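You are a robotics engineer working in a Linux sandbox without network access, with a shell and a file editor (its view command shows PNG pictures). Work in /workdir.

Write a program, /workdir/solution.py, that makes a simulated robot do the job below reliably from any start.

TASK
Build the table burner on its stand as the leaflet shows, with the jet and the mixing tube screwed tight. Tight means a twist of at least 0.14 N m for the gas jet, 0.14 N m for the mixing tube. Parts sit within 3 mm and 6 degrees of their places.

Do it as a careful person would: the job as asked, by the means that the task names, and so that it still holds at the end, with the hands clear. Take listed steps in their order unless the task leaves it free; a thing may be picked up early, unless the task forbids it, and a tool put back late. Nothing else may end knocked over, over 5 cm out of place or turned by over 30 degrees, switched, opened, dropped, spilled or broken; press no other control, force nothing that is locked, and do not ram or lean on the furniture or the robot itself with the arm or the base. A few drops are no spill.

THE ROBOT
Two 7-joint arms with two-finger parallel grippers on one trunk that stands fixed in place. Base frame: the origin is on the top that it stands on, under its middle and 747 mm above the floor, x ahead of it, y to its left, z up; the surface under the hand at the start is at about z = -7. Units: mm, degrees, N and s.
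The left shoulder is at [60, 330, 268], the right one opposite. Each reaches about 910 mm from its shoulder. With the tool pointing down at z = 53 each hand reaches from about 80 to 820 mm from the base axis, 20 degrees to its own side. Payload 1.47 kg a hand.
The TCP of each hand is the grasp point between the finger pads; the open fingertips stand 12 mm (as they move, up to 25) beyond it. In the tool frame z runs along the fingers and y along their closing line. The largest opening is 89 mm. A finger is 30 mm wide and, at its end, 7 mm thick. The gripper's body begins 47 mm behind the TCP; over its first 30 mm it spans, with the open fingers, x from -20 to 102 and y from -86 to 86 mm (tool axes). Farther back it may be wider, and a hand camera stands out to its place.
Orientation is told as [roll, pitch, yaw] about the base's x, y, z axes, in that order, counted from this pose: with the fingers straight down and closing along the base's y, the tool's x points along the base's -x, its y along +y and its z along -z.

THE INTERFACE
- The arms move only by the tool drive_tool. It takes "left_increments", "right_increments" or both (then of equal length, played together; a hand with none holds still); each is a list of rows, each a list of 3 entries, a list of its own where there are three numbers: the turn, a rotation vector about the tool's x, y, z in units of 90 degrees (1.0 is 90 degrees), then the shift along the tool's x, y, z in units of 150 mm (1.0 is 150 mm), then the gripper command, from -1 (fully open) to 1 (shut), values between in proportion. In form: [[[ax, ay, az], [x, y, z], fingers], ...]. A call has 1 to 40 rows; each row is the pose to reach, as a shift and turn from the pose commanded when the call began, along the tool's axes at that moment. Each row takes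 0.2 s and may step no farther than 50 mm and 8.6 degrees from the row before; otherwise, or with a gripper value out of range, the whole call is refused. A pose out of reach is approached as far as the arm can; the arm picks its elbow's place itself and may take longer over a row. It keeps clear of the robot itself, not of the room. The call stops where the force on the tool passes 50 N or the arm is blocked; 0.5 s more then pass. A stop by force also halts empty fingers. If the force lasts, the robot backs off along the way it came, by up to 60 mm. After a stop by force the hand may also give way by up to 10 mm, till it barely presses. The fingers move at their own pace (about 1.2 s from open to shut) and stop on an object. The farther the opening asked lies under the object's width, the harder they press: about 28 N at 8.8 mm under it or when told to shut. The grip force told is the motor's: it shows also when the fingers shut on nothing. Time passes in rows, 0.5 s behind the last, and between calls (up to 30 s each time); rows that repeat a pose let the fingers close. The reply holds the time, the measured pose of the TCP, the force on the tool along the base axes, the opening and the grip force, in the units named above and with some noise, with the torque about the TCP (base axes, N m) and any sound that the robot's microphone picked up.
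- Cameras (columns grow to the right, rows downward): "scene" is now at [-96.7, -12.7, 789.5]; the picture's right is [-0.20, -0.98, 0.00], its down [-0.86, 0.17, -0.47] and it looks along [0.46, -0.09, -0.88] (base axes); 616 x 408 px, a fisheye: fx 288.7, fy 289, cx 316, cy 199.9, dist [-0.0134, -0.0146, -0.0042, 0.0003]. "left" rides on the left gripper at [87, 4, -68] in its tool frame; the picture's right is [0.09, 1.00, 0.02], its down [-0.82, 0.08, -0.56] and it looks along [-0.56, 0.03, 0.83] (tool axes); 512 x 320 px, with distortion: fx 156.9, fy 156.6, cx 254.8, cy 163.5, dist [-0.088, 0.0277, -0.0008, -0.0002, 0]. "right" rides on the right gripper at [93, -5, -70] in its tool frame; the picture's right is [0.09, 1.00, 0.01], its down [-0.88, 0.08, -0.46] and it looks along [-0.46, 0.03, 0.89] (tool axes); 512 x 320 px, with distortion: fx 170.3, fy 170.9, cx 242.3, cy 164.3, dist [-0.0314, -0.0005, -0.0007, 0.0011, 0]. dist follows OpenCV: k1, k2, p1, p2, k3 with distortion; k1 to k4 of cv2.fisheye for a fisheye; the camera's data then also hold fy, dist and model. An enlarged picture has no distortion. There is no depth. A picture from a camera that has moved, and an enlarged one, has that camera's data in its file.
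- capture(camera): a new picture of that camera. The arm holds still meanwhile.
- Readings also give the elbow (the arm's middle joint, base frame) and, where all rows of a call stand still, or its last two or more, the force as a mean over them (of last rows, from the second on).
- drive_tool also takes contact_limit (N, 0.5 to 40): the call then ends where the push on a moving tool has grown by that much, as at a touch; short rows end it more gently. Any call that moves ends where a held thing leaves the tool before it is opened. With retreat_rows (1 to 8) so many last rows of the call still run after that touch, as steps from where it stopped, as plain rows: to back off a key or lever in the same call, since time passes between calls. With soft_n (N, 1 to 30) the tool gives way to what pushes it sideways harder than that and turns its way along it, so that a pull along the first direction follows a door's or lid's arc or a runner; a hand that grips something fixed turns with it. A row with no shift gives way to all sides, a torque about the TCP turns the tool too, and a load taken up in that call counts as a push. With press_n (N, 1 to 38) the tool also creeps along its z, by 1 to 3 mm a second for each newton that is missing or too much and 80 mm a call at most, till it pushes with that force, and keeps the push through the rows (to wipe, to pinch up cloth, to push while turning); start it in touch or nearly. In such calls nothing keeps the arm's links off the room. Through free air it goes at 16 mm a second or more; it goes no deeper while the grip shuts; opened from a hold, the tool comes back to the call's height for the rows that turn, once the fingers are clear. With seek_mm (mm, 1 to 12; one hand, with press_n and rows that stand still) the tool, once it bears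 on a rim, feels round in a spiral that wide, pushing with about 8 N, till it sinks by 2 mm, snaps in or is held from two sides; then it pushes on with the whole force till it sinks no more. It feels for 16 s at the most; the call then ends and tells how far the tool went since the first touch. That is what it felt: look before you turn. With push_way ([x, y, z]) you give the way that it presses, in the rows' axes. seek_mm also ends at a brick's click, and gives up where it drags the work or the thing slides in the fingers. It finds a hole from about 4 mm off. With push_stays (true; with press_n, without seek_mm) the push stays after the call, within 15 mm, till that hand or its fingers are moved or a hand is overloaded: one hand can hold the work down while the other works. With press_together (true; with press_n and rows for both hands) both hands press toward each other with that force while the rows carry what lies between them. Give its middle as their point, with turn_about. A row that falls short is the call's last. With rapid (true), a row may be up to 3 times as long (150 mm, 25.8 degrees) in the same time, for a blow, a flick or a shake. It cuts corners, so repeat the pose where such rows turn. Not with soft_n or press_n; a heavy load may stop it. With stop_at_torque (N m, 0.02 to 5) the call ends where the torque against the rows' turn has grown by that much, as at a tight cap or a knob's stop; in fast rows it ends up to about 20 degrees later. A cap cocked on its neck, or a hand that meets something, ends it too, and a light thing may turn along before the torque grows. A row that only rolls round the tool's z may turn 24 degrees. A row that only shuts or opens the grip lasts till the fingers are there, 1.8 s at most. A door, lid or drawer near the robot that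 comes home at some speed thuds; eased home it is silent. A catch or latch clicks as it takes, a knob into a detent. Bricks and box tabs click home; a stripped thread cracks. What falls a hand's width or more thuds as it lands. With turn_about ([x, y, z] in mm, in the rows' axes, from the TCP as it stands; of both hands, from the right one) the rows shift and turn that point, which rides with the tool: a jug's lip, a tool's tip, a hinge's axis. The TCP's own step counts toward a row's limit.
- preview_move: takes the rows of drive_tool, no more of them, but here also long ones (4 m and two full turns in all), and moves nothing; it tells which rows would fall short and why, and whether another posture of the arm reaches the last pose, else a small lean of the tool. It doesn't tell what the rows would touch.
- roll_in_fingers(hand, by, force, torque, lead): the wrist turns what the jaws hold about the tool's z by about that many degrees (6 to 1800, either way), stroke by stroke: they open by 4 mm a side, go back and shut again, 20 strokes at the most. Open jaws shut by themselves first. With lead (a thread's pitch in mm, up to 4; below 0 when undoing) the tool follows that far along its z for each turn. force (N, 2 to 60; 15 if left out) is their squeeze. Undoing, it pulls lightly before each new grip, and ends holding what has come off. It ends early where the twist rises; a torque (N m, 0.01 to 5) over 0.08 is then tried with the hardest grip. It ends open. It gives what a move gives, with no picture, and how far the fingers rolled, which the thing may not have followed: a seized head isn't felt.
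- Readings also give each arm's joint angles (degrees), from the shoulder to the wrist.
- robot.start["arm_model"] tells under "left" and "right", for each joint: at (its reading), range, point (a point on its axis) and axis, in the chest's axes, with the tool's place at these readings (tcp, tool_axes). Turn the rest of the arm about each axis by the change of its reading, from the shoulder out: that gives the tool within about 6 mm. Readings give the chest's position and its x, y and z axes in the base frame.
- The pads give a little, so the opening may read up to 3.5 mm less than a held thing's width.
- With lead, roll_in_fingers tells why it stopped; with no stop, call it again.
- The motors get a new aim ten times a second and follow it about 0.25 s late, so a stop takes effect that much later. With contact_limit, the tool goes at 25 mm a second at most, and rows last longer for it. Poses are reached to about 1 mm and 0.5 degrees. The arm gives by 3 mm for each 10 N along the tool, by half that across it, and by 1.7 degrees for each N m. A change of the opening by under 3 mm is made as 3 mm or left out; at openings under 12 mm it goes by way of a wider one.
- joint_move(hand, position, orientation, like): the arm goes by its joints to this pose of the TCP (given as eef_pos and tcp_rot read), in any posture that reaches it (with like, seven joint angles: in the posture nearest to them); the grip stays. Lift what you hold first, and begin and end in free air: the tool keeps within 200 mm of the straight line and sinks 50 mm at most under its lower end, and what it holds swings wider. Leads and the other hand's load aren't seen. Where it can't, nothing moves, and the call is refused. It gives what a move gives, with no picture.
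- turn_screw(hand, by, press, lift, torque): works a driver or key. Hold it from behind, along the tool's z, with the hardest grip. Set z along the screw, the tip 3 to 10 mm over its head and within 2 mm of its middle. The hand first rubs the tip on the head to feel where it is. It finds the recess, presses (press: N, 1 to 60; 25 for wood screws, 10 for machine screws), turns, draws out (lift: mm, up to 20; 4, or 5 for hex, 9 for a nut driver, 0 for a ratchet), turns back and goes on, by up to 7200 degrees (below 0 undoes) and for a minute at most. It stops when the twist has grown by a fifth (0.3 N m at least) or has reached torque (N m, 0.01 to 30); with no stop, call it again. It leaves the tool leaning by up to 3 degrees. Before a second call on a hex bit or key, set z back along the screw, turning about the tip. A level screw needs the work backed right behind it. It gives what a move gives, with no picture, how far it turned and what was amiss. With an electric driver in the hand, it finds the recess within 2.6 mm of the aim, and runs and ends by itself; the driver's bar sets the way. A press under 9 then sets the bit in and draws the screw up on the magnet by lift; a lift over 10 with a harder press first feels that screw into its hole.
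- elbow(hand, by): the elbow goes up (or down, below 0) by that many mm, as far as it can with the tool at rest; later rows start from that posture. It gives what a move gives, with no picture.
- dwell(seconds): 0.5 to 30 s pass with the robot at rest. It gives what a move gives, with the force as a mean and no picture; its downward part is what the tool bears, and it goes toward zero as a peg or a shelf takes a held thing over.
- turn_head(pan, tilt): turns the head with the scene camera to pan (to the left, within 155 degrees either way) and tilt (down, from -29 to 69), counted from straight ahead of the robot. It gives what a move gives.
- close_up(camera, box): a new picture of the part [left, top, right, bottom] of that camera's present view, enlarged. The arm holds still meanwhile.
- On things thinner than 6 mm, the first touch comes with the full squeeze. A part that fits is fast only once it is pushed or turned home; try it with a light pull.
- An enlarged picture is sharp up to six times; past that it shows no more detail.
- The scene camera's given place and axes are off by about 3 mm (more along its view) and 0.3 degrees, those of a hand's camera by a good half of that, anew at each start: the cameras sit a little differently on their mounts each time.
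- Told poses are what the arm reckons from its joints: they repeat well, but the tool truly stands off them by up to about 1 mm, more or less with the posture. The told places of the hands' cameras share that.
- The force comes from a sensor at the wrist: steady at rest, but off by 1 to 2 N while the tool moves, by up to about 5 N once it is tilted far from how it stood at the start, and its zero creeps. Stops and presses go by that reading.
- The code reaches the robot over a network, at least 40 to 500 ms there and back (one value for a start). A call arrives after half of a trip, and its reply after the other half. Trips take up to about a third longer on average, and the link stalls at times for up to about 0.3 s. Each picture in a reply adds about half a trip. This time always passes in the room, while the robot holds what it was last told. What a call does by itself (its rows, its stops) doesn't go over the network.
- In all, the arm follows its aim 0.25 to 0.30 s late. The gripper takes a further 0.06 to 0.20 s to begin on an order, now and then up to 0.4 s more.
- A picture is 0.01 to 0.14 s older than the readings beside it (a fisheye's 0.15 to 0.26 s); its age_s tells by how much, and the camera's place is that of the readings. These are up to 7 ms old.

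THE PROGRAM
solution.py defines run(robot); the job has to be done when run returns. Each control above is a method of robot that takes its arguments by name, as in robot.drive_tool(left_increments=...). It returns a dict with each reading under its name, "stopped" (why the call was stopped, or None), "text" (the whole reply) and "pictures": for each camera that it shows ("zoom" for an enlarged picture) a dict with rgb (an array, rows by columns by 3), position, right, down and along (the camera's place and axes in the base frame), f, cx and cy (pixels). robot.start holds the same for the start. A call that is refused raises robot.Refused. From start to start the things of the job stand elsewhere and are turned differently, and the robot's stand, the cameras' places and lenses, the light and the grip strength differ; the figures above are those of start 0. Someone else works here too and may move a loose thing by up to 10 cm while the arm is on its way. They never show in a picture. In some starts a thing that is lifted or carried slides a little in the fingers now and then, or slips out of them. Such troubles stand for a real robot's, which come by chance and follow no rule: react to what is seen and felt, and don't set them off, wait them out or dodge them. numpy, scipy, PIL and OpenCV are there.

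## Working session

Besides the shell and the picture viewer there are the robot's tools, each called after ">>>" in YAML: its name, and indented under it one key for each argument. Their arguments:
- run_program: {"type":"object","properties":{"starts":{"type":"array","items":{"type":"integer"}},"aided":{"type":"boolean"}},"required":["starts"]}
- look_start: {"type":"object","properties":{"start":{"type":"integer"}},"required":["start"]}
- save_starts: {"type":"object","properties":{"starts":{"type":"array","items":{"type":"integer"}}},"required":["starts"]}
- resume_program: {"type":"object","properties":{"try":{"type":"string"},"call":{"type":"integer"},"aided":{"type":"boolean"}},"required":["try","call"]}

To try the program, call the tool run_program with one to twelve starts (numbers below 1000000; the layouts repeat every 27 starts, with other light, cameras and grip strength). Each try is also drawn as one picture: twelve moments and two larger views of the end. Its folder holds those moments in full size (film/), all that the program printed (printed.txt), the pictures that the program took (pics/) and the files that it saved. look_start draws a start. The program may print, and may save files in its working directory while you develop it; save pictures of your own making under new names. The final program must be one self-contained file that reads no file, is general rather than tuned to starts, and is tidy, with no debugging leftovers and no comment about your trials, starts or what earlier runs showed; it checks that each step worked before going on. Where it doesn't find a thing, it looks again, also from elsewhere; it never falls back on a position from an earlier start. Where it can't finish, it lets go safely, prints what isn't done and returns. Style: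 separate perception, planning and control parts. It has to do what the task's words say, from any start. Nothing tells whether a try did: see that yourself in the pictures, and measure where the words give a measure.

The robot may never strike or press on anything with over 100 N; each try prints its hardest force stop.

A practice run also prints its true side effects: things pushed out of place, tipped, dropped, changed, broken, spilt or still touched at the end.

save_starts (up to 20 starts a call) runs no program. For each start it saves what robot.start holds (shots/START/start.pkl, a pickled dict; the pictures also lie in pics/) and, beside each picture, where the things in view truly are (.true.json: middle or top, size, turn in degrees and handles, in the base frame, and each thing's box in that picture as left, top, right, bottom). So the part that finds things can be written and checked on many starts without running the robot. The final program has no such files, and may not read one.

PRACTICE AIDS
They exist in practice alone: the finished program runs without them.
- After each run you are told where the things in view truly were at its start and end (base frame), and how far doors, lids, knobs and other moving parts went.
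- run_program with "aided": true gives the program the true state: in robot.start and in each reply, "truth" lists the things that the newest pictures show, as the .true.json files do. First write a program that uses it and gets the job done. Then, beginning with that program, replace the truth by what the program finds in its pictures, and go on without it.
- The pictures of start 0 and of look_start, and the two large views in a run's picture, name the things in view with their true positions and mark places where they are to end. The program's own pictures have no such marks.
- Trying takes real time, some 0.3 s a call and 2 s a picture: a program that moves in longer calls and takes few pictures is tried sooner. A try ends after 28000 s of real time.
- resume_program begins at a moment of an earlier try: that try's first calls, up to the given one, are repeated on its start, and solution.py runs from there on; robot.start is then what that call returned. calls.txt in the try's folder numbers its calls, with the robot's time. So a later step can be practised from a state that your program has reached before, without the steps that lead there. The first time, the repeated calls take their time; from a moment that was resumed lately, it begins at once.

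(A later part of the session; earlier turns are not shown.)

```bash
cd /workdir/dev; cat src/35_survey.py
```

```text
@dataclass
class Slab:
    """A rectangular footprint on the table; x of its frame points away from the robot."""
    frame: Frame
    depth: float
    width: float

    def outside_by(self, points):
        local = self.frame.to_local(points)
        return np.maximum(abs(local[..., 0]) - self.depth / 2, abs(local[..., 1]) - self.width / 2)


class Bench:
    """What is known about the workplace."""

    def __init__(self):
        self.scale, self.table = 1.0, -5.0
        self.boards, self.leaflet = [], None
        self.poses, self.built = {}, []
        self.outposts = []      # the far ends of parts that were found astray: the wall lies behind them

    def solid(self, part):
        return Solid(part, self.scale)

    def middle(self, part):
        return self.solid(part).middle(self.poses[part])

    def others(self, *parts):
        """The solids and poses of all things but these."""
        return [(self.solid(other), pose) for other, pose in self.poses.items() if other not in parts]

    def obstacles(self, *parts):
        """All things but these, and the next part's seat, where that part may already be."""
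        unsure = [part for part in BUILD_ORDER[len(self.built):][:1] if part not in parts]
        return self.others(*parts) + [(self.solid(part), Frame(self.seat(part))) for part in unsure]

    def seat(self, part):
        """Where the part's foot is once it is home."""
        return self.poses[STAND].at(part.seat * self.scale)

    def mouth(self, part):
        """The middle of its host's top, where the part's foot has to enter."""
        return self.seat(part.host) + self.solid(part.host).length * UP

    def burner_top(self):
        return max(self.seat(part)[2] + self.solid(part).length for part in (STAND, *self.built))

    def move_stand(self, foot):
        shift = (foot - self.poses[STAND].origin) * (1, 1, 0)
        for part in (STAND, *self.built):
            self.poses[part] = self.poses[part].shifted(shift)

    def is_on_burner(self, part):
        return math.hypot(*(self.middle(part) - self.middle(STAND))[:2]) < 30

    def is_over_seat(self, part, height):
        """Whether the part stands straight on the burner's axis, no more than height over its seat."""
        pose = self.poses.get(part)
        if pose is None:
            return False
        x, y, z = self.middle(part) - self.solid(part).middle(Frame(self.seat(part)))
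        return math.hypot(x, y) < part.play and -4.5 < z < height and angle_between(pose.axis, UP) < part.lean

    def is_seated(self, part):
        return self.is_over_seat(part, 2.5)

    def is_placed(self, part):
        """Whether the part is seated, or stands on its thread."""
        return self.is_over_seat(part, self.mouth(part)[2] - self.seat(part)[2] - 1 if part.threaded else 4)

    def is_possible(self, part, pose):
        """Whether the part could rest there: sunk into nothing, and not afloat."""
        solid = self.solid(part)
        middle = solid.middle(pose)
        clearance = min(self.solid(other).distance(self.poses[other], middle) for other in (STAND, *self.built))
        if clearance < 0:
            return pose.origin[2] > self.seat(part)[2] - 4.5
        height = middle[2] - solid.depth_under_middle(pose.axis) - self.table
        return height > -8 and (height < 32 or clearance < solid.extent)

    def ground(self, points):
        """The height of the table or board under each point."""
        on_board = np.zeros(points.shape[:-1], bool)
        for board in self.boards:
            on_board |= board.outside_by(points) < 0
        return self.table + on_board * BOARD_HEIGHT * self.scale


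class Survey:
    """Finds things in a view of the whole table or a large part of it."""
    REGION = ((40, 680), (-660, 660))
    STEP, TILE, SHORTLIST = 2.5, 80.0, 18
    LEAST, SURE = 0.28, 0.42        # scores

    def __init__(self, view, bench):
        self.view, self.bench, self.tints = view, bench, view.tints()
        x, y = np.meshgrid(*(np.arange(low, high, self.STEP) for low, high in self.REGION))
        spots = np.c_[x.ravel(), y.ravel(), np.full(x.size, bench.table)]
        self.spots = spots[view.shows(spots)]
        self.pixel = view.pixel_size(self.spots.mean(0))
        self.unexplained = np.ones(view.ridges.shape, np.float32)

    def _patches(self, mask, height):
        """The convex outlines, on a level plane, of the mask's large patches; largest first."""
        kernel = np.ones((round(14 / self.pixel) | 1,) * 2, np.uint8)
        mask = cv2.medianBlur(mask.astype(np.uint8), 5)
        mask = cv2.morphologyEx(cv2.morphologyEx(mask, cv2.MORPH_CLOSE, kernel), cv2.MORPH_OPEN, kernel)
        contours, _ = cv2.findContours(mask, cv2.RETR_EXTERNAL, cv2.CHAIN_APPROX_SIMPLE)
        return [self.view.cast(cv2.approxPolyDP(cv2.convexHull(contour), 6, True)[:, 0], height)
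                for contour in sorted(contours, key=cv2.contourArea, reverse=True)
                if cv2.contourArea(contour) * self.pixel ** 2 > 100 ** 2]

    def boards(self):
        felt = (self.tints[..., 1] - self.tints[..., 0] > 0.15) & (self.tints[..., 2] < 0)
        side, found = BOARD_SIDE * self.bench.scale, []
        for outline in self._patches(felt, self.bench.table + BOARD_HEIGHT):
            centre, size, angle = cv2.minAreaRect(outline[:, :2].astype(np.float32))
            if 0.6 * side < min(size) and max(size) < 1.4 * side:
                found.append(Slab(Frame(np.r_[centre, self.bench.table], turn_about(UP, angle)), side, side))
        return found

    def leaflet(self):
        """The leaflet's footprint, from the lower edge of its bright sheet at the back of the table."""
        back = self.spots[(self.spots[:, 0] > self.REGION[0][1] - 120) & (abs(self.spots[:, 1]) < 200)]
        paper = np.percentile(self.tints[self.view.index(back)][:, 2], 75)
        for outline in self._patches(self.tints[..., 2] > 0.7 * paper, self.bench.table):
            spans = np.roll(outline, -1, 0) - outline
            middles = outline + spans / 2
            for k in np.flatnonzero(middles[:, 0] < outline[:, 0].mean()):
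                width = np.linalg.norm(spans[k])
                if 250 < width < 550 and abs(spans[k, 1]) > 0.9 * width and middles[k, 0] > 300:
                    away = unit(np.cross(spans[k], UP)) * np.sign(spans[k, 1])
                    front = Frame.along(middles[k], UP, away)
                    corners = front.to_local(outline)
                    ends = corners[corners[:, 0] < 25, 1]
                    width = np.ptp(ends)
                    centre = front.to_world(np.array([LEAFLET_DEPTH * width, ends.min() + ends.max(), 0]) / 2)
                    return Slab(Frame(centre, front.axes), LEAFLET_DEPTH * width, width)
        return None

    def account_for(self, part, pose):
        """Takes a found thing's edges out of later searches."""
        points, _ = self.bench.solid(part).edges(pose, self.view.eye, 3.0)
        cv2.fillConvexPoly(self.unexplained, cv2.convexHull(np.int32(self.view.project(points) + 0.5)), 0)

    def skip_unchanged(self, earlier):
        """Takes all that looks as it did in an earlier view from the same place out of later searches."""
        changed = np.uint8(abs(self.tints - earlier.tints()).max(2) > 0.07)
        self.unexplained *= cv2.dilate(cv2.erode(changed, np.ones((3, 3))), np.ones((13, 13)))

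    def _likely_spots(self, solid, suited, count):
        """The places round which the picture has the most edges on suited pixels."""
        window = (round(2.4 * solid.radius / self.pixel) | 1,) * 2
        evidence = cv2.blur(edge_strength(self.view.ridges, solid.faint_edge) * suited, window)
        spots = self.spots[self.bench.leaflet.outside_by(self.spots) > 0]
        spots[:, 2] = self.bench.ground(spots)
        strengths = evidence[self.view.index(spots + UP * min(solid.radius, solid.length / 2))]
        return spots[np.argsort(-strengths)[:np.clip(np.sum(strengths > 1e-4), 1, count)]]

    def _grounded(self, solid, pose):
        """Slides a standing pose along the line of sight until it rests on a board, or else on the table."""
        bench, middle = self.bench, solid.middle(pose)
        on_board, on_table = (self.view.cast(self.view.project(middle[None]), bench.table + rise + solid.length / 2)[0]
                              for rise in (BOARD_HEIGHT * bench.scale, 0))
        borne = any(board.outside_by(on_board) < solid.radius / 2 for board in bench.boards)
        return pose.shifted((on_board if borne else on_table) - middle)

    def check(self, part, pose):
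        """Fits the part from a pose, and scores it by its edges and its colour."""
        solid = self.bench.solid(part)
        sighting = fit(self.view, solid, pose, (5, 0.5, 0.1 if is_standing(pose) else 8))
        middle = solid.middle(sighting.pose)
        points, _ = solid.edges(sighting.pose, self.view.eye, 2.0)
        tint = np.median(self.tints[self.view.index(middle + 0.85 * (points - middle))], axis=0)
        return Sighting(self._grounded(solid, sighting.pose) if is_standing(pose) else sighting.pose,
                        sighting.score * float(0.5 + 0.5 * likeness(tint, part)))

    def sightings(self, part, tilts):
        """The best matches for the part at any of the tilts."""
        solid = self.bench.solid(part)
        axes = resting_axes(solid, tilts)
        suited = np.float32(likeness(self.tints, part)) * self.unexplained
        self.view.attend(cv2.dilate(np.minimum(0.3 * self.unexplained + 1.5 * suited, 1), np.ones((3, 3))))
        spots = self._likely_spots(solid, suited, 4000 if len(axes) > 1 else 20000)
        tiles = np.floor(spots[:, :2] / self.TILE) @ (1, 1000)
        scanned = []
        for tile in np.unique(tiles):
            hits = [hit for axis in axes for hit in
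                    scan(self.view, solid, axis, spots[tiles == tile] + UP * solid.depth_under_middle(axis), self.STEP)]
            scanned += sorted(hits, key=lambda hit: -hit[0])[:self.SHORTLIST // 3]
        return [self.check(part, pose) for pose in shortlist(solid, scanned, self.SHORTLIST)]

    def suspects(self, part, count):
        """Up to so many poses, well apart, at which the part may lie; the likeliest first."""
        for other, pose in self.bench.poses.items():
            if other is not STAND:
                self.account_for(other, pose)
        poses = []
        while len(poses) < count:
            sighting = best_of(self.sightings(part, (0,)) + self.sightings(part, part.tilts))
            if sighting.score < 0.8 * self.LEAST:
                break
            poses.append(sighting.pose)
            self.account_for(part, sighting.pose)
        return poses

    def find(self, part):
        """The likeliest sighting of the part. A thing that is still in its last place is not searched for."""
        known, found = self.bench.poses.get(part), []
        if known:
            again = self.check(part, known)
            if again.pose.distance_to(known) < 6:
                found.append(Sighting(known, again.score))
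                if again.score > self.SURE:
                    return found[0]
        found += self.sightings(part, (0,))
        if part.tilts and best_of(found).score < 0.6:
            found += [Sighting(lying.pose, 0.9 * lying.score) for lying in self.sightings(part, part.tilts)]
        return best_of(found)
```

```bash
cd /workdir; ls runs | tail -10; cat dev/lg.sh; dev/lg.sh runs/028_172* 640 980 '^\[....\]   \. ' | cut -c1-200 | head -90
```

```text
027_start169
027_start170
028_start164
028_start166
028_start167
028_start171
028_start172
028_start173
028_start174
028_start175
#!/bin/bash
# lg.sh run t0 t1 [exclude]
awk -F'[][]' -v a=$2 -v b=$3 '$2+0>=a && $2+0<=b' /workdir/runs/$1/log.txt | grep -v "dwell\|CARRIED\|HOLES${4:+\\|$4}" | sed -E 's/ q \[.*\] dq [0-9]+//; s/ +/ /g; s/\{.contact_limit.: ([0-9])\}/c\1/; s/<genexpr> //; s/ dang [0-9.]+//' | cut -c1-170awk: fatal: cannot open file `/workdir/runs/runs/028_172*/log.txt' for reading: No such file or directory
```

```bash
cd /workdir; dev/lg.sh 028_start172 660 1060 ' \. ' | head -100
```

```text
[ 670] LOC117 inspect glass chimney score 0.55 foot [ 472.98 -301.94 25. ] d [-4.29 -0.35 2.32] az 2 tilt 91.1
[ 670] ANY 0.48 [ 473.98 -301.31 22.2 ] az 1 tilt 90.2
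[ 670] GRASPS glass chimney 9 2.4s left cost 4.3 w 52.3 slant 28 lean 61 camup 0.9 fit True [39.58 0. 91.67]
[ 674] LOC118 inspect glass chimney score 0.55 foot [ 473.14 -301.71 23.4 ] d [ 0.17 0.1 -0.58] az 2 tilt 90.1
[ 674] ANY 0.46 [ 589.45 -300.63 24.36] az -179 tilt 89.9
[ 678] LOC119 inspect glass chimney score 0.56 foot [ 473.4 -301.41 23. ] d [ 0.26 0.35 -0.27] az 2 tilt 90.0
[ 678] ANY 0.54 [ 590.41 -297.42 22.78] az -178 tilt 90.1
[ 701] LOC120 held_pose glass chimney score 0.72 foot [270.24 81.73 258.39] d [-1.29 1.4 -0.23] az -1 tilt 0.6
[ 701] LOC121 held_pose glass chimney score 0.72 foot [270.24 81.73 258.39] d [-1.29 1.4 -0.23] az -1 tilt 0.6
[ 701] LOC122 held_pose glass chimney score 0.71 foot [270.12 81.25 257.7 ] d [-1.95 3.96 9.01] az 88 tilt 3.0
[ 701] LOC123 held_pose glass chimney score 0.39 foot [266.92 92.29 245.9 ] d [-3.25 5.42 6.88] az -73 tilt 6.7
[ 701] LOC124 held_pose glass chimney score 0.36 foot [266.82 93.49 243.03] d [-0.49 1.06 12.95] az -68 tilt 12.9
[ 701] INHAND [37.68 0.6 92.58] [-26.79 -0.75 -50.65]
[ 701] LOC125 inspect_mouth pierced gallery score 0.90 foot [272.14 79.09 107.01] d [ 0.18 -0.76 -0.99] az 114 tilt 0.4
[ 706] P TEST tilt az -67 tilt 4.4
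[ 706] LOC126 held_pose glass chimney score 0.70 foot [271.65 78.48 157.92] d [-0.58 0.86 -0.08] az 101 tilt 1.2
[ 706] LOC127 held_pose glass chimney score 0.70 foot [271.65 78.48 157.92] d [-0.58 0.86 -0.08] az 101 tilt 1.2
[ 706] LOC128 held_pose glass chimney score 0.72 foot [271.66 78.5 158.26] d [-0.51 -0.06 10.28] az 128 tilt 0.3
[ 706] LOC129 held_pose glass chimney score 0.43 foot [275.04 70.14 144.43] d [-1.55 4.42 4.79] az 109 tilt 13.7
[ 706] LOC130 held_pose glass chimney score 0.37 foot [274.64 75.69 137.37] d [-0.92 8.2 8.18] az 107 tilt 11.7
[ 706] INHAND [37.34 0.7 92.44] [-26.68 -0.36 -50.71]
[ 706] LOC131 inspect_mouth pierced gallery score 0.79 foot [272.02 79.31 107.56] d [ 0.08 -0.51 -0.43] az 105 tilt 0.5
[ 720] LOC132 inspect_seat glass chimney score 0.57 foot [271.42 80.59 125.88] d [ 0.52 -1.73 -1.29] az -67 tilt 2.5
[ 720] LOC133 inspect_seat glass chimney score 0.64 foot [270.94 84.72 125.66] d [ 0.41 -0.29 -1.7 ] az -75 tilt 5.1
[ 720] P Setback: the glass chimney does not sit right.
[ 731] LOC134 review_burner burner stand score 0.89 foot [272.04 79.67 -3.72] d [ 0.13 -0.27 -0.77] az 100 tilt 0.1
[ 731] LOC135 inspect_seat glass chimney score 0.65 foot [274.48 73.56 127.72] d [ 2.92 -7.06 0.59] az -63 tilt 1.1
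[ 731] LOC136 inspect_seat glass chimney score 0.65 foot [270.62 87.42 123.68] d [ 0.24 1.21 -3.84] az -76 tilt 6.6
[ 740] LOC137 inspect glass chimney score 0.69 foot [268.44 72.9 122.03] d [-4.62 -0.97 -5.73] az -33 tilt 2.2
[ 740] ANY 0.55 [273.09 72.44 243.99] az 109 tilt 178.8
[ 756] LOC138 inspect glass chimney score 0.17 foot [339.52 114.45 5.89] d [-23.99 19.24 8.79] az -15 tilt 2.3
[ 756] ANY 0.29 [361.44 176.58 22.42] az -87 tilt 90.3
[ 771] LOC139 inspect glass chimney score 0.25 foot [ 136.49 -291.78 6.59] d [ 8.12 -4.07 -10.74] az 175 tilt 82.4
[ 771] ANY 0.37 [ 86.39 -293.47 1.42] az -153 tilt 19.9
[ 778] LOC140 inspect glass chimney score 0.21 foot [ 76.12 -100.62 -20.71] d [ 0.78 -15.54 -28.47] az 94 tilt 74.8
[ 778] ANY 0.30 [ 89.21 -14.75 13.28] az -178 tilt 49.5
[ 794] LOC141 inspect glass chimney score 0.19 foot [ 290.49 -181.57 48.27] d [ 2.87 -3.63 13.95] az -21 tilt 90.5
[ 794] ANY 0.36 [ 403.4 -184.43 62.44] az -168 tilt 102.8
[ 802] LOC142 inspect glass chimney score 0.16 foot [64.57 -1.01 39.07] d [-19.7 14.26 1.41] az 96 tilt 104.3
[ 802] ANY 0.23 [ 62.41 61.55 110.18] az -100 tilt 149.8
[ 819] LOC143 inspect glass chimney score 0.42 foot [241.03 374.36 24.61] d [-11.86 -0.93 -7.97] az -86 tilt 88.8
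[ 819] ANY 0.42 [243.56 374.66 28.49] az -86 tilt 88.8
[ 826] LOC144 inspect glass chimney score 0.31 foot [134.62 262.56 31.25] d [ 4.84 -23.79 4.93] az 93 tilt 93.1
[ 826] ANY 0.32 [145.81 317.09 8.02] az 175 tilt 36.2
[ 843] LOC145 inspect glass chimney score 0.12 foot [ 249.06 -309.2 31.63] d [27.2 9.62 0.38] az -20 tilt 87.9
[ 843] ANY 0.35 [ 271.43 -388.35 26.76] az 96 tilt 91.1
[ 860] LOC146 inspect glass chimney score 0.21 foot [107.91 419.26 28.63] d [-9.5 22.01 -0.58] az 68 tilt 96.2
[ 860] ANY 0.25 [136.8 530.83 18.45] az -96 tilt 87.4
[ 866] LOC147 inspect glass chimney score 0.20 foot [236.61 391.94 35.53] d [ 9.76 24.73 3.15] az 94 tilt 98.1
[ 866] ANY 0.22 [302.79 418.63 23.35] az -179 tilt 78.5
[ 881] LOC148 inspect glass chimney score 0.13 foot [ 87.81 -559.24 26.31] d [-0.81 -2.61 13.15] az -41 tilt 79.8
[ 881] ANY 0.19 [ 95.27 -626.07 75.93] az 7 tilt 121.4
[ 896] LOC149 inspect glass chimney score 0.34 foot [120.7 262.31 18.05] d [ 0.47 -0.03 -2.49] az 87 tilt 87.3
[ 896] ANY 0.42 [143.21 335.76 5.43] az 169 tilt 33.6
[ 906] LOC150 inspect glass chimney score 0.14 foot [175.25 -99.12 -8.08] d [-10.67 -20.92 -5.13] az -38 tilt 1.1
[ 906] ANY 0.30 [184.35 -50.89 12.07] az -81 tilt 43.8
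[ 919] LOC151 inspect glass chimney score 0.30 foot [ 239.63 -218.12 49.56] d [28.97 0.2 7.4 ] az 2 tilt 98.6
[ 919] ANY 0.39 [ 283.94 -290.1 80.75] az 111 tilt 116.6
[ 924] LOC152 inspect glass chimney score 0.18 foot [ 266.3 -323.5 51.03] d [29.53 5.7 3.17] az 27 tilt 104.0
[ 924] ANY 0.31 [ 237.6 -288.27 102.49] az -1 tilt 135.3
[ 947] LOC153 inspect glass chimney score 0.30 foot [ 179.45 -532.9 -10.88] d [ 6. -17.32 -7.94] az 4 tilt 1.1
[ 947] ANY 0.29 [ 182.89 -532.61 107.91] az -92 tilt 179.4
[ 964] P Setback: the glass chimney is nowhere to be seen.
[ 973] FIND glass chimney [362.81 94.34 -2.95] az 107 tilt 0.2 0.39 2.3s
[ 981] LOC154 review_burner burner stand score 0.86 foot [272.15 79.84 -3.26] d [ 0.13 0.2 -0.31] az 55 tilt 0.1
[ 981] LOC155 inspect_seat glass chimney score 0.62 foot [275.52 75.35 126.08] d [ 3.25 -5.64 -1.06] az -95 tilt 1.1
[ 981] LOC156 inspect_seat glass chimney score 0.64 foot [278.86 83.47 124.2 ] d [ 5.69 -1.4 -3.14] az -101 tilt 5.0
[ 990] LOC157 inspect glass chimney score 0.66 foot [282.08 81.13 123.54] d [ 4.15 3. -2.71] az -123 tilt 4.6
[ 990] ANY 0.57 [275.1 72.3 243.27] az 85 tilt 178.8
[ 990] GRASPS glass chimney 71 0.3s left cost 2.7 w 52.3 slant 0 lean 5 camup 0.0 fit True [ 0. 0. 96.65]
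[ 998] LOC158 inspect glass chimney score 0.58 foot [276.63 78.44 126.91] d [-4.03 -1.95 3.46] az -109 tilt 3.3
[ 998] ANY 0.52 [272.75 75.56 122.9 ] az -129 tilt 0.5
[ 998] GRASPS glass chimney 71 0.3s left cost 2.3 w 52.3 slant 0 lean 3 camup -0.0 fit True [ 0. 0. 96.65]
[1002] LOC159 inspect glass chimney score 0.59 foot [275.65 76.51 127.73] d [-0.19 -1.24 0.86] az -97 tilt 2.5
[1002] ANY 0.61 [273.67 74.69 127.49] az -62 tilt 1.5
[1005] LOC160 inspect glass chimney score 0.61 foot [275.99 76.99 127.38] d [ 0.14 0.53 -0.34] az -102 tilt 2.5
[1005] ANY 0.59 [274.18 74.98 126.85] az -67 tilt 1.0
[1017] LOC161 held_pose glass chimney score 0.64 foot [269.29 81.41 257.74] d [-1.39 1.24 -0.47] az -33 tilt 1.4
[1017] LOC162 held_pose glass chimney score 0.64 foot [269.29 81.41 257.74] d [-1.39 1.24 -0.47] az -33 tilt 1.4
[1017] LOC163 held_pose glass chimney score 0.65 foot [269.32 81.59 257.68] d [-1.44 1.36 9.47] az -37 tilt 1.4
[1017] LOC164 held_pose glass chimney score 0.39 foot [264.21 85.06 245.55] d [-3.12 0.43 6.94] az -49 tilt 6.8
[1017] LOC165 held_pose glass chimney score 0.38 foot [263.26 89.1 232.8 ] d [-4.74 5.33 4.31] az -48 tilt 5.8
[1017] INHAND [-3.11 0.65 97.62] [ 1.27 -0.42 -57.28]
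[1017] LOC166 inspect_mouth pierced gallery score 0.91 foot [272.19 78.98 107.33] d [-0.05 -0.74 -0.66] az 129 tilt 0.4
[1023] LOC167 held_pose glass chimney score 0.63 foot [271.83 79.69 158.03] d [-0.16 -0.06 -0. ] az -34 tilt 0.0
[1023] LOC168 held_pose glass chimney score 0.63 foot [271.83 79.69 158.03] d [-0.16 -0.06 -0. ] az -34 tilt 0.0
[1023] LOC169 held_pose glass chimney score 0.64 foot [271.82 79.69 158. ] d [-0.19 -0.03 9.97] az -5 tilt 0.0
[1023] LOC170 held_pose glass chimney score 0.47 foot [277.16 72.55 148.67] d [-2.02 1.84 9.5 ] az 128 tilt 11.3
[1023] LOC171 held_pose glass chimney score 0.41 foot [275.57 76.23 135.05] d [-3.41 6.54 5.73] az 125 tilt 12.1
[1023] INHAND [-3.46 1.02 97.64] [ 1.51 -0.61 -57.28]
[1023] LOC172 inspect_mouth pierced gallery score 0.78 foot [272.22 79.23 107.67] d [-0.03 -0.49 -0.32] az 129 tilt 0.5
[1032] LOC173 held_pose glass chimney score 0.66 foot [273.03 78.64 126.63] d [-0.13 0.08 -0.27] az 144 tilt 0.4
[1032] LOC174 held_pose glass chimney score 0.66 foot [273.03 78.64 126.63] d [-0.13 0.08 -0.27] az 144 tilt 0.4
[1032] LOC175 held_pose glass chimney score 0.67 foot [272.97 78.64 126.61] d [-0.16 0.12 9.71] az 138 tilt 0.4
[1032] LOC176 held_pose glass chimney score 0.44 foot [273.97 77.22 115.85] d [-2.91 3.39 8.61] az 129 tilt 6.3
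[1032] LOC177 held_pose glass chimney score 0.39 foot [270.89 80.68 103.1 ] d [-2.93 1.83 6.2 ] az -177 tilt 1.0
[1037] LOC178 inspect_seat glass chimney score 0.73 foot [272.58 78.84 125.86] d [ 0.35 -0.55 -1.26] az 99 tilt 0.4
[1037] LOC179 inspect_seat glass chimney score 0.73 foot [272.58 78.84 125.86] d [ 0.35 -0.55 -1.26] az 99 tilt 0.4
[1041] P The burner is built.
```

```bash
cd /workdir; dev/lg.sh 028_start175 1215 1275 ' \. ' | head -30; echo; dev/lg.sh 028_start175 870 915 | head -40; echo;  dev/lg.sh 027_start165 520 565 | head -40
```

```text
[1218] P TEST tilt az 31 tilt 4.2
[1218] LOC199 held_pose glass chimney score 0.70 foot [321.22 27.02 139.02] d [0. 0.27 0.2 ] az -150 tilt 0.1
[1218] LOC200 held_pose glass chimney score 0.70 foot [321.22 27.02 139.02] d [0. 0.27 0.2 ] az -150 tilt 0.1
[1218] LOC201 held_pose glass chimney score 0.51 foot [318.74 25.29 136.54] d [-2.49 -1.81 7.72] az -101 tilt 0.4
[1218] LOC202 held_pose glass chimney score 0.49 foot [323.56 33.87 126.22] d [-1.19 -2.56 6.36] az -110 tilt 11.5
[1218] LOC203 held_pose glass chimney score 0.41 foot [322.88 30.47 122.13] d [-1.85 -5.97 12.27] az -110 tilt 11.5
[1218] INHAND [-1.9 0.73 90.66] [ 0.54 -0.35 -57.3 ]
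[1218] LOC204 inspect_mouth pierced gallery score 0.66 foot [321.67 26.83 92.68] d [0.69 0.58 0.1 ] az -142 tilt 0.2
[1231] LOC205 inspect_seat glass chimney score 0.57 foot [321.25 23.37 104.76] d [ 2.02 -1.47 -4.88] az 39 tilt 2.4
[1231] LOC206 inspect_seat glass chimney score 0.72 foot [318.27 23.58 108.66] d [ 1.89 0.55 -1.23] az 35 tilt 6.1
[1231] P Setback: the glass chimney does not sit right.
[1244] LOC207 review_burner burner stand score 0.89 foot [321.36 26.41 -6.07] d [0.45 0.17 0.02] az -47 tilt 0.1
[1244] LOC208 inspect_seat glass chimney score 0.79 foot [325.34 29.68 107.37] d [ 5.76 3.94 -2.26] az 21 tilt 2.1
[1244] LOC209 inspect_seat glass chimney score 0.79 foot [325.65 27.94 107.76] d [ 5.83 2.86 -1.87] az 41 tilt 2.2
[1251] LOC210 inspect glass chimney score 0.72 foot [331.7 32.63 102.68] d [ 4.47 2.46 -4.66] az 122 tilt 0.2
[1251] ANY 0.65 [329.91 31.99 209.31] az -167 tilt 178.7
[1266] LOC211 inspect glass chimney score 0.21 foot [483.82 112.23 13.89] d [13.54 -0.88 6.21] az -93 tilt 79.2
[1266] ANY 0.27 [404.57 87.85 17.95] az -5 tilt 76.4
[1273] LOC212 inspect glass chimney score 0.12 foot [407.31 33.12 8.65] d [-8.63 1.52 14.72] az -178 tilt 1.6
[1273] ANY 0.22 [381.77 -3.76 92.29] az 60 tilt 150.1

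[ 870] . drive l c4 [452.7, 282.8, 35.2] [-0.3, -24.5, -129.2] F [0.7, 0.6, -0.9] w 65.9 0.0 
[ 872] . drive l [452.9, 282.9, 35.4] [-0.3, -24.5, -129.2] F [0.7, 0.6, -1.0] w 53.6 21.5 
[ 874] . drive l [453.0, 282.2, 85.0] [-0.3, -24.5, -129.2] F [0.6, 0.7, -2.8] w 53.6 21.1 
[ 881] . drive l [363.8, 69.9, 155.6] [10.9, 17.0, 81.9] F [0.4, 0.6, -2.6] w 53.6 21.0 
[ 883] . drive l [331.1, 35.8, 169.3] [0.4, 20.1, 50.2] F [0.5, 0.8, -2.6] w 53.6 21.7 
[ 883] SWING-LOADED [-23. -0. 22. -1. 3. 2. -3.] dist 0
[ 884] . joint l [330.9, 35.6, 169.9] [0.1, 19.8, 50.1] F [0.3, 0.9, -2.7] w 53.6 21.8
[ 886] LOC112 held_pose pierced gallery score 0.86 foot [321.62 24.58 135.99] d [ 0.18 -0.73 -0.52] az -65 tilt 1.1
[ 886] LOC113 held_pose pierced gallery score 0.86 foot [321.62 24.58 135.99] d [ 0.18 -0.73 -0.52] az -65 tilt 1.1
[ 886] LOC114 held_pose pierced gallery score 0.86 foot [321.64 24.59 135.98] d [ 0.18 -0.73 9.47] az -66 tilt 1.1
[ 886] INHAND [ 2.03 -0.01 36.88] [ 19.83 -0.88 -53.75]
[ 886] LOC115 inspect_mouth mixing tube score 0.77 foot [321.27 25.49 48.16] d [-0.23 0.31 0. ] az 5 tilt 0.0
[ 889] . drive l [330.3, 37.0, 152.7] [-1.2, 20.5, 49.6] F [0.5, 0.7, -2.6] w 53.6 21.4 
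[ 889] LOC116 held_pose pierced gallery score 0.87 foot [321.06 25.21 119.1 ] d [-0.22 0.03 0.22] az 85 tilt 0.4
[ 889] LOC117 held_pose pierced gallery score 0.87 foot [321.06 25.21 119.1 ] d [-0.22 0.02 0.22] az 86 tilt 0.4
[ 889] LOC118 held_pose pierced gallery score 0.87 foot [321.07 25.21 119.09] d [-0.21 0.03 10.22] az 87 tilt 0.4
[ 889] INHAND [ 2.25 0.16 36.72] [ 19.74 -0.87 -53.79]
[ 889] LOC119 inspect_mouth mixing tube score 0.56 foot [317.58 25.63 47.26] d [-4.02 0.47 -0.91] az 167 tilt 0.1
[ 891] . drive l [326.9, 36.7, 146.0] [-0.8, 20.0, 49.7] F [0.5, 0.6, -2.6] w 53.6 20.5 
[ 894] . drive l c3 [326.6, 37.3, 141.4] [-0.8, 20.1, 49.7] F [0.2, 0.8, -0.7] w 53.6 21.9 stopped in row 7 (left hand): TOUCH; the commanded pose now lies on the row's l
[ 894] LOC120 held_pose pierced gallery score 0.86 foot [317.74 25.85 107.62] d [ 0.39 0.04 -0.07] az -83 tilt 0.0
[ 894] LOC121 held_pose pierced gallery score 0.86 foot [317.75 25.86 107.61] d [ 0.39 0.04 -0.08] az -103 tilt 0.1
[ 894] LOC122 held_pose pierced gallery score 0.86 foot [317.79 25.88 107.58] d [0.41 0.06 9.89] az -129 tilt 0.1
[ 896] . drive l c5 [326.6, 37.2, 141.3] [-0.9, 20.1, 49.7] F [0.0, 0.8, -0.8] w 53.6 21.6 stopped in row 4 (left hand): TOUCH; the commanded pose now lies on the row's l
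[ 896] LOC123 held_pose pierced gallery score 0.86 foot [317.82 25.81 107.64] d [0.38 0.11 0.05] az -152 tilt 0.2
[ 896] LOC124 held_pose pierced gallery score 0.86 foot [317.82 25.81 107.64] d [0.38 0.11 0.05] az -152 tilt 0.2
[ 896] LOC125 held_pose pierced gallery score 0.85 foot [317.88 25.88 107.59] d [0.42 0.15 9.99] az -142 tilt 0.3
[ 899] . drive l [326.7, 37.7, 153.7] [-0.8, 20.1, 49.8] F [0.5, 0.9, -2.6] w 53.6 21.8 
[ 899] LOC126 held_pose pierced gallery score 0.86 foot [318.04 26.31 119.73] d [ 0.47 0.05 -0.27] az -144 tilt 0.4
[ 899] LOC127 held_pose pierced gallery score 0.86 foot [318.04 26.3 119.72] d [ 0.47 0.05 -0.27] az -146 tilt 0.4
[ 899] LOC128 held_pose pierced gallery score 0.86 foot [318.05 26.32 119.71] d [0.47 0.06 9.72] az -144 tilt 0.4
[ 899] INHAND [ 1.75 -0.23 36.82] [ 20.05 -0.64 -53.67]
[ 899] LOC129 inspect_mouth mixing tube score 0.00 foot [321.52 25.18 48.16] d [0. 0. 0.] az 0 tilt 0.0
[ 899] P Setback: the mixing tube is not in its place.
[ 904] . drive l [326.8, 37.7, 203.5] [-0.5, 20.3, 49.9] F [0.8, 1.1, -2.6] w 53.6 21.6 
[ 912] . drive l [368.9, 355.1, 324.3] [-1.5, 3.4, 61.8] F [0.3, 0.9, -2.6] w 53.6 21.0 
[ 915] . drive l [323.3, 485.8, 321.6] [1.6, 1.5, 71.4] F [0.2, 1.2, -2.7] w 53.6 21.4 
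[ 915] SWING-LOADED [-28. 13. 15. 2. 14. -8. -16.] dist 1

[ 520] . joint l [449.8, 253.5, 119.8] [10.7, -17.8, -162.2] F [-0.2, 1.3, 0.7] w 69.9 0.2
[ 521] LOC77 inspect pierced gallery score 0.76 foot [420.68 221.33 6.61] d [-0.27 0.48 -1.57] az 31 tilt 44.6
[ 521] ANY 0.76 [420.69 221.49 6.53] az 30 tilt 44.4
[ 524] . drive l [440.0, 242.3, 80.3] [10.7, -17.8, -162.8] F [0.1, 1.1, 0.8] w 69.6 0.1 
[ 524] LOC78 inspect pierced gallery score 0.76 foot [421.05 221.17 6.42] d [ 0.13 -0.07 -0.03] az 32 tilt 43.9
[ 524] ANY 0.76 [421.05 221.18 6.42] az 32 tilt 43.9
[ 528] . drive l c4 [430.3, 231.4, 40.2] [10.6, -18.2, -162.8] F [-0.1, 1.4, 0.7] w 69.6 0.0 
[ 530] . drive l [430.3, 231.4, 40.2] [10.6, -18.2, -162.8] F [-0.2, 1.3, 1.1] w 57.7 16.5 
[ 532] . drive l [430.0, 231.2, 90.1] [10.6, -18.2, -162.8] F [0.1, 1.1, -1.2] w 57.7 16.4 
[ 536] . drive l [430.1, 231.1, 250.3] [10.4, -18.5, -162.7] F [0.1, 1.1, -1.2] w 57.7 16.9 
[ 542] . drive l [387.3, -101.8, 186.1] [2.5, 24.8, 66.4] F [0.0, 1.2, -1.1] w 57.7 16.7 
[ 543] . drive l [379.7, -115.8, 182.7] [-0.1, 25.3, 59.6] F [-0.1, 1.1, -0.9] w 57.7 16.9 
[ 543] SWING-LOADED [-20. 1. 22. 0. -6. -2. 4.] dist 0
[ 544] . joint l [380.2, -115.8, 182.5] [0.1, 25.3, 60.1] F [-0.1, 1.2, -1.0] w 57.7 16.3
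[ 546] LOC79 held_pose pierced gallery score 0.81 foot [ 372.5 -128.38 149.35] d [0.1 0. 0.14] az 0 tilt 0.9
[ 546] LOC80 held_pose pierced gallery score 0.81 foot [ 372.5 -128.38 149.35] d [0.1 0. 0.14] az -0 tilt 0.9
[ 546] LOC81 held_pose pierced gallery score 0.81 foot [ 372.53 -128.37 149.33] d [ 0.11 0.01 10.12] az -1 tilt 0.9
[ 546] INHAND [-0.87 0.32 36.28] [ 24.11 -0.66 -51.98]
[ 546] LOC82 inspect_mouth mixing tube score 0.00 foot [ 372.15 -128.23 56.57] d [0. 0. 0.] az 0 tilt 0.0
[ 546] P Setback: the mixing tube is not in its place.
[ 550] . drive l [379.3, -115.7, 232.7] [0.0, 25.3, 60.1] F [0.0, 1.2, -1.2] w 57.7 16.7 
[ 558] . drive l [438.0, 205.4, 345.1] [-4.1, 5.4, 71.1] F [-0.3, 0.9, -1.0] w 57.7 16.7 
[ 564] . drive l [324.2, 486.7, 320.3] [1.7, 1.0, 88.5] F [-0.5, 0.9, -1.5] w 57.7 16.6 
[ 564] SWING-LOADED [-25. 12. 13. 2. 13. -8. -15.] dist 1
[ 565] . joint l [323.9, 487.3, 321.1] [2.0, 1.0, 88.6] F [-0.4, 0.9, -1.2] w 57.7 17.1
```

```bash
cd /workdir/dev; grep -n "for_fitting" src/*; sed -n 1,140p src/40_planning.py
```

```text
src/40_planning.py:185:    for_fitting: bool = False
src/40_planning.py:362:            if len(plans) > 8 and move.cost + 3 > min(plan.cost for plan in plans) and not move.grip.for_fitting:
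src/40_planning.py:367:            cost, for_fitting = sequels[kind]
src/40_planning.py:369:                plans.append(replace(move, cost=move.cost + cost, grip=replace(move.grip, for_fitting=for_fitting)))
src/60_job.py:370:                if arm.grip.for_fitting:
# ----------------------------------------------------------------------------------------------
# Planning: grasps, places, postures and routes that keep the arm clear of everything.
# ----------------------------------------------------------------------------------------------

FULL_OPENING = 89.0
JAW_PLAY = 12.0             # how much wider than a part the jaws are as they come and go
PAD_HALF_WIDTH, PAD_LENGTH = 15.0, 38.0
PARK_POSTURE = (35, -50, -42, 128, -30, 95)
RIGHTING_LEANS = (12, 19, 25, 32, 45, 55, 63)       # of the hand, toward the top end of a lying part


def fingertip_reach(opening):
    """How far the fingertips stand beyond the TCP; they swing on links as they shut."""
    return math.sqrt(55 ** 2 - (opening / 2 - 9) ** 2) - 30


def finger_points(opening, tip):
    """Points on the edges and faces of both fingers, in the tool frame."""
    section = [(thickness, back) for back in (0, 5) for thickness in (0, 7)]
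    section += [(thickness, back) for back in (11, 20, 30, 40, 52) for thickness in (0, 15)]
    return np.array([(x, side * (opening / 2 + thickness), tip - back) for side in (-1, 1)
                     for x in np.linspace(-PAD_HALF_WIDTH, PAD_HALF_WIDTH, 5) for thickness, back in section])


@functools.lru_cache
def hand_balls(opening, tip):
    """Balls (x, y, z, radius) that cover the hand, in the tool frame."""
    knuckles = [(x, side * (opening / 2 + out), z, 18) for side in (-1, 1) for x in (-6, 6)
                for out, z in ((12, -35), (26, -50), (26, -70), (12, -90))]
    palm = [(0, y, -76, 28) for y in (-25, 0, 25)]
    camera = [(x, 0, z, 27) for x, z in ((45, -76), (68, -70), (88, -64), (88, -84), (70, -110), (50, -130))]
    body = [(0, 0, z, 58) for z in (-125, -165, -205)]
    return np.r_[np.pad(finger_points(opening, tip), ((0, 0), (0, 1))), knuckles, palm, camera, body]


def solid_balls(solid, pose):
    """Balls that cover a held part."""
    rings = [(radius * math.cos(angle), radius * math.sin(angle), height)
             for share in (0, 0.33, 0.67) for radius, height in solid.corners + share * solid.sides
             for angle in np.radians(range(0, 360, 45))]
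    return np.pad(pose.to_world(np.unique(np.round(np.array(rings) / 4) * 4, axis=0)), ((0, 0), (0, 1)))


def tool_for_look(mount, point, yaw, lean, distance):
    """The tool frame from which the hand camera sees the point past the fingers."""
    axes = Frame.along(point, -UP, -direction(yaw)).axes @ turn_about((0, 1, 0), lean)
    return Frame(point - axes @ (mount.origin + distance * direction(180, 30)), axes)


def rolled(pose, step):
    """A standing pose in all its turns about its own axis."""
    return [pose.facing(direction(yaw)) for yaw in range(0, 360, step)]


class Chain:
    """The kinematics of one arm. All methods work on batches of postures."""
    WILLINGNESS = np.array([1, 1, 0.3, 1, 1, 1, 6])     # how readily each joint moves in a search
    MARGINS = np.array([12, 8, 12, 2, 12, 8, 18])       # kept from the ends of each joint's range

    def __init__(self, model, chest):
        self.zero = np.array(model["at"])
        self.low, self.high = np.array(model["range"]).T
        self.points = chest.to_world(np.array(model["point"] + [model["tcp"]]))
        self.axes = unit(model["axis"]) @ chest.axes.T
        self.tool_axes = chest.axes @ Rotation.from_matrix(np.array(model["tool_axes"]).T).as_matrix()
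        self.shoulder = self.points[0]

    def forward(self, postures):
        """The joints' places with the TCP as the last, the joints' axes, and the tool's axes."""
        angles = np.radians(np.atleast_2d(postures) - self.zero)
        turn = np.tile(np.eye(3), (len(angles), 1, 1))
        points, axes = [np.tile(self.shoulder, (len(angles), 1))], []
        for k, axis in enumerate(self.axes):
            axes.append(turn @ axis)
            cross, angle = np.cross(np.eye(3), axis), angles[:, k, None, None]
            turn = turn @ (np.eye(3) + np.sin(angle) * cross + (1 - np.cos(angle)) * (cross @ cross))
            points.append(points[-1] + turn @ (self.points[k + 1] - self.points[k]))
        return np.stack(points, 1), np.stack(axes, 1), turn @ self.tool_axes

    def tool(self, posture):
        points, _, axes = self.forward(posture)
        return Frame(points[0, -1], axes[0])

    def seeds(self, tool):
        """Postures to search from: facing the tool, with the elbow swung to various places."""
        x, y, _ = tool.at(-250) - self.shoulder
        facing = math.degrees(math.atan2(y, x)) * self.axes[0, 2]
        lean = np.interp(math.hypot(x, y), (150, 650), (-25, 50))
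        return [(facing - 0.8 * swing, lean, swing, 145 - lean, 0, 45, 0) for swing in (0, -35, 35, -75, 75)]

    def solve(self, tools, seeds):
        """The posture for each tool frame that is found from its seed, and its strain; infinite where it fails."""
        origins, axes = np.array([tool.origin for tool in tools]), np.array([tool.axes for tool in tools])
        postures = np.array(seeds, float)
        for _ in range(22):
            points, joint_axes, tool_axes = self.forward(postures)
            turns = Rotation.from_matrix(axes @ tool_axes.transpose(0, 2, 1)).as_rotvec()
            misses = np.c_[(origins - points[:, -1]) / 300, turns]
            effects = np.dstack([np.cross(joint_axes, points[:, -1:] - points[:, :-1]) / 300, joint_axes])
            willing = effects * self.WILLINGNESS[:, None] ** 2
            system = effects.transpose(0, 2, 1) @ willing + 0.002 * np.eye(6)
            steps = np.degrees(willing @ np.linalg.solve(system, misses[..., None]))[..., 0]
            steps[:, :6] /= np.maximum(abs(steps[:, :6]).max(1, keepdims=True) / 25, 1)
            postures[:, :6] = np.clip(postures + steps, self.low, self.high)[:, :6]
            postures[:, 6] = (postures[:, 6] + steps[:, 6] + 180) % 360 - 180
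        room = np.minimum(postures - self.low, self.high - postures) - self.MARGINS
        agility = np.linalg.svd(effects, compute_uv=False)[:, -1]
        strain = np.exp(-np.maximum(room, 0) / 12).sum(1) + 0.15 / (agility + 1e-6)
        strain += (postures[:, 2] / 100) ** 2 + (postures[:, 4] / 130) ** 2
        good = (np.linalg.norm(misses, axis=1) < 0.004) & (room.min(1) > 0) & (agility > 0.08)
        return postures, np.where(good, strain, np.inf)


class Room:
    """Distances to all that the arm must not touch."""
    FLOOR_GAIN = 5.0        # heights are known well, so a gap over the table or a board counts this many times
    SIDE_ROOM = 340.0       # how far the arms may go outward of their shoulders
    WALL_SKEW = 0.15        # how far the wall may be from square to the robot, as a slope
    MAST_RADIUS, BASE_RADIUS, PLATE_SIDE = 90.0, 72.0, 160.0

    def __init__(self, bench, shoulders, without=()):
        self.bench, self.shoulders, self.things = bench, shoulders, bench.obstacles(*without)

    def _furniture(self, points):
        """The leaflet, the wall that it leans on, and the bounds at the sides."""
        leaflet = self.bench.leaflet
        x, y, z = leaflet.frame.to_local(points).T
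        slope = unit((-LEAFLET_HEIGHT, 0.9 * LEAFLET_DEPTH))
        yield np.max([slope[0] * (x + leaflet.depth / 2) + slope[1] * z, abs(y) - leaflet.width / 2,
                      z - LEAFLET_HEIGHT * leaflet.width], axis=0)
        corners = leaflet.frame.to_world(np.array([(leaflet.depth, side * leaflet.width, 0) for side in (-1, 1)]) / 2)
        marks = np.vstack([corners, *self.bench.outposts])
        yield np.max(marks[:, 0] - self.WALL_SKEW * abs(points[:, 1:2] - marks[:, 1]), axis=1) - points[:, 0]
        yield abs(self.shoulders[0][1]) + self.SIDE_ROOM - abs(points[:, 1])

    def _robot(self, points):
        """The camera mast, which leans back, and the arms' columns on their plates."""
        yield np.hypot(points[:, 0] + 0.25 * points[:, 2], points[:, 1]) - self.MAST_RADIUS
        for shoulder in self.shoulders:
            offset = points - shoulder
```

```bash
cd /workdir/dev; cat src/20_catalog.py
```

```text
# ----------------------------------------------------------------------------------------------
# Catalog: the parts at their nominal size. The true size is measured and applied as a scale.
# ----------------------------------------------------------------------------------------------

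@dataclass(frozen=True, eq=False)
class Part:
    name: str
    tint: tuple             # log red/green, blue/green and brightness, against the table
    outline: tuple          # closed (radius, height) section of the solid of revolution
    tilts: tuple = ()       # tilts, other than upright, at which it can lie on the table or a board's edge
    bands: tuple = ()       # (radius, from height, to height) of the walls to hold; the first is for fitting
    holes: tuple = ()       # wall radius, height and radius of its four air holes
    host: "Part" = None     # the part whose top it has to meet first
    seat: float = 0.0       # height of its foot over the stand's foot, once it is home
    lean: float = 5.5       # how far it may lean there
    play: float = 5.0       # how far its middle may be off the burner's axis there
    threaded: bool = False
    reversible: bool = False


BRASS, STEEL, COPPER, GLASS = (0.26, -0.6, -0.35), (0.01, 0.0, 0.27), (0.42, -0.3, -0.35), (-0.08, 0.0, -0.1)
CLAY, WHITE, WOOD, IRON = (0.1, -0.1, 0.38), (0.03, -0.01, 0.3), (0.28, -0.3, -0.25), (0.01, 0.06, -0.23)

STAND = Part("burner stand", IRON,
             ((0, 0), (60.5, 0), (62, 2), (62, 11), (59, 14), (50, 15), (48, 17), (22, 19), (14, 24), (14, 26),
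              (11, 28), (11, 40), (13, 41), (13, 44), (5, 44), (5, 51), (4, 52), (0, 52)))
JET = Part("gas jet", STEEL,
           ((5, 0), (12.2, 0), (12.9, 0.6), (12.9, 12), (12.2, 13), (6, 13), (6, 20), (4.8, 21), (0, 21), (0, 10),
            (5, 10)),
           tilts=(90, 135), bands=((13, 3.5, 12),), host=STAND, seat=44.3, threaded=True)
TUBE = Part("mixing tube", BRASS,
            ((6, 0), (14.2, 0), (15, 0.7), (15, 10.2), (14.2, 11), (11, 11), (11, 31), (8, 35), (8, 62), (7, 63),
             (6.3, 63)),
            tilts=(98, 80, 110), bands=((11, 14, 31), (8, 36, 62), (15, 1.5, 10)), holes=(11, 21, 3.5),
            host=JET, seat=57.4, threaded=True)
SHUTTER = Part("air shutter", COPPER,
               ((11.4, 0), (14.4, 0), (14.4, 15), (15, 15.5), (15, 19.4), (14.4, 20), (11.4, 20)),
               tilts=(90,), bands=((14.8, 10, 20), (14.5, 1, 14)), holes=(14.4, 9, 3), host=TUBE, seat=68.4)
GALLERY = Part("pierced gallery", BRASS,
               ((8.4, 0), (11.5, 0), (11.5, 13), (27.8, 15.5), (27.8, 31.5), (29, 34), (27, 34), (25.4, 31),
                (25.4, 18), (11.5, 18), (11.5, 36), (10, 36), (9, 34.8)),
               tilts=(86, 45, 180), bands=((28.9, 17, 34), (11.5, 1, 12)), host=TUBE, seat=104.4)
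HEAD = Part("clay burner head", CLAY,
            ((0, 0), (8.6, 0), (8.6, 9), (11.1, 9), (11.1, 24), (10, 25), (0, 25)),
            tilts=(90, 180), bands=((11, 12.5, 24), (8.5, 0.5, 9)), host=GALLERY, seat=131.4)
MANTLE = Part("tall mantle", WHITE,
              ((11.7, 0), (15, 0), (15, 13.4), (14.2, 14), (12.5, 14), (13.6, 20.2), (11.1, 35.5), (8.5, 46),
               (2.1, 51.7), (0, 52), (0, 47), (11.7, 13)),
              tilts=(100,), bands=((15, 2.5, 13),), host=HEAD, seat=147.5, play=7.5)
CHIMNEY = Part("glass chimney", GLASS, ((22.3, 0), (24.6, 0), (24.6, 110), (22.3, 110)),
               tilts=(90,), bands=((24.6, 70, 108),), host=GALLERY, seat=122.4, lean=2.2, play=3.5, reversible=True)
PEG = Part("board peg", WOOD, ((0, 0), (7.5, 0), (7.5, 11), (0, 11)))
RING = Part("board ring", WOOD, ((10, 0), (17, 0), (17, 8), (10, 8)))

BUILD_ORDER = (JET, TUBE, SHUTTER, GALLERY, HEAD, MANTLE, CHIMNEY)
BOARD_SIDE, BOARD_HEIGHT = 200.0, 10.0
LEAFLET_DEPTH, LEAFLET_HEIGHT = 0.458, 0.633        # as shares of its width
THREAD_PITCH = 1.5
```

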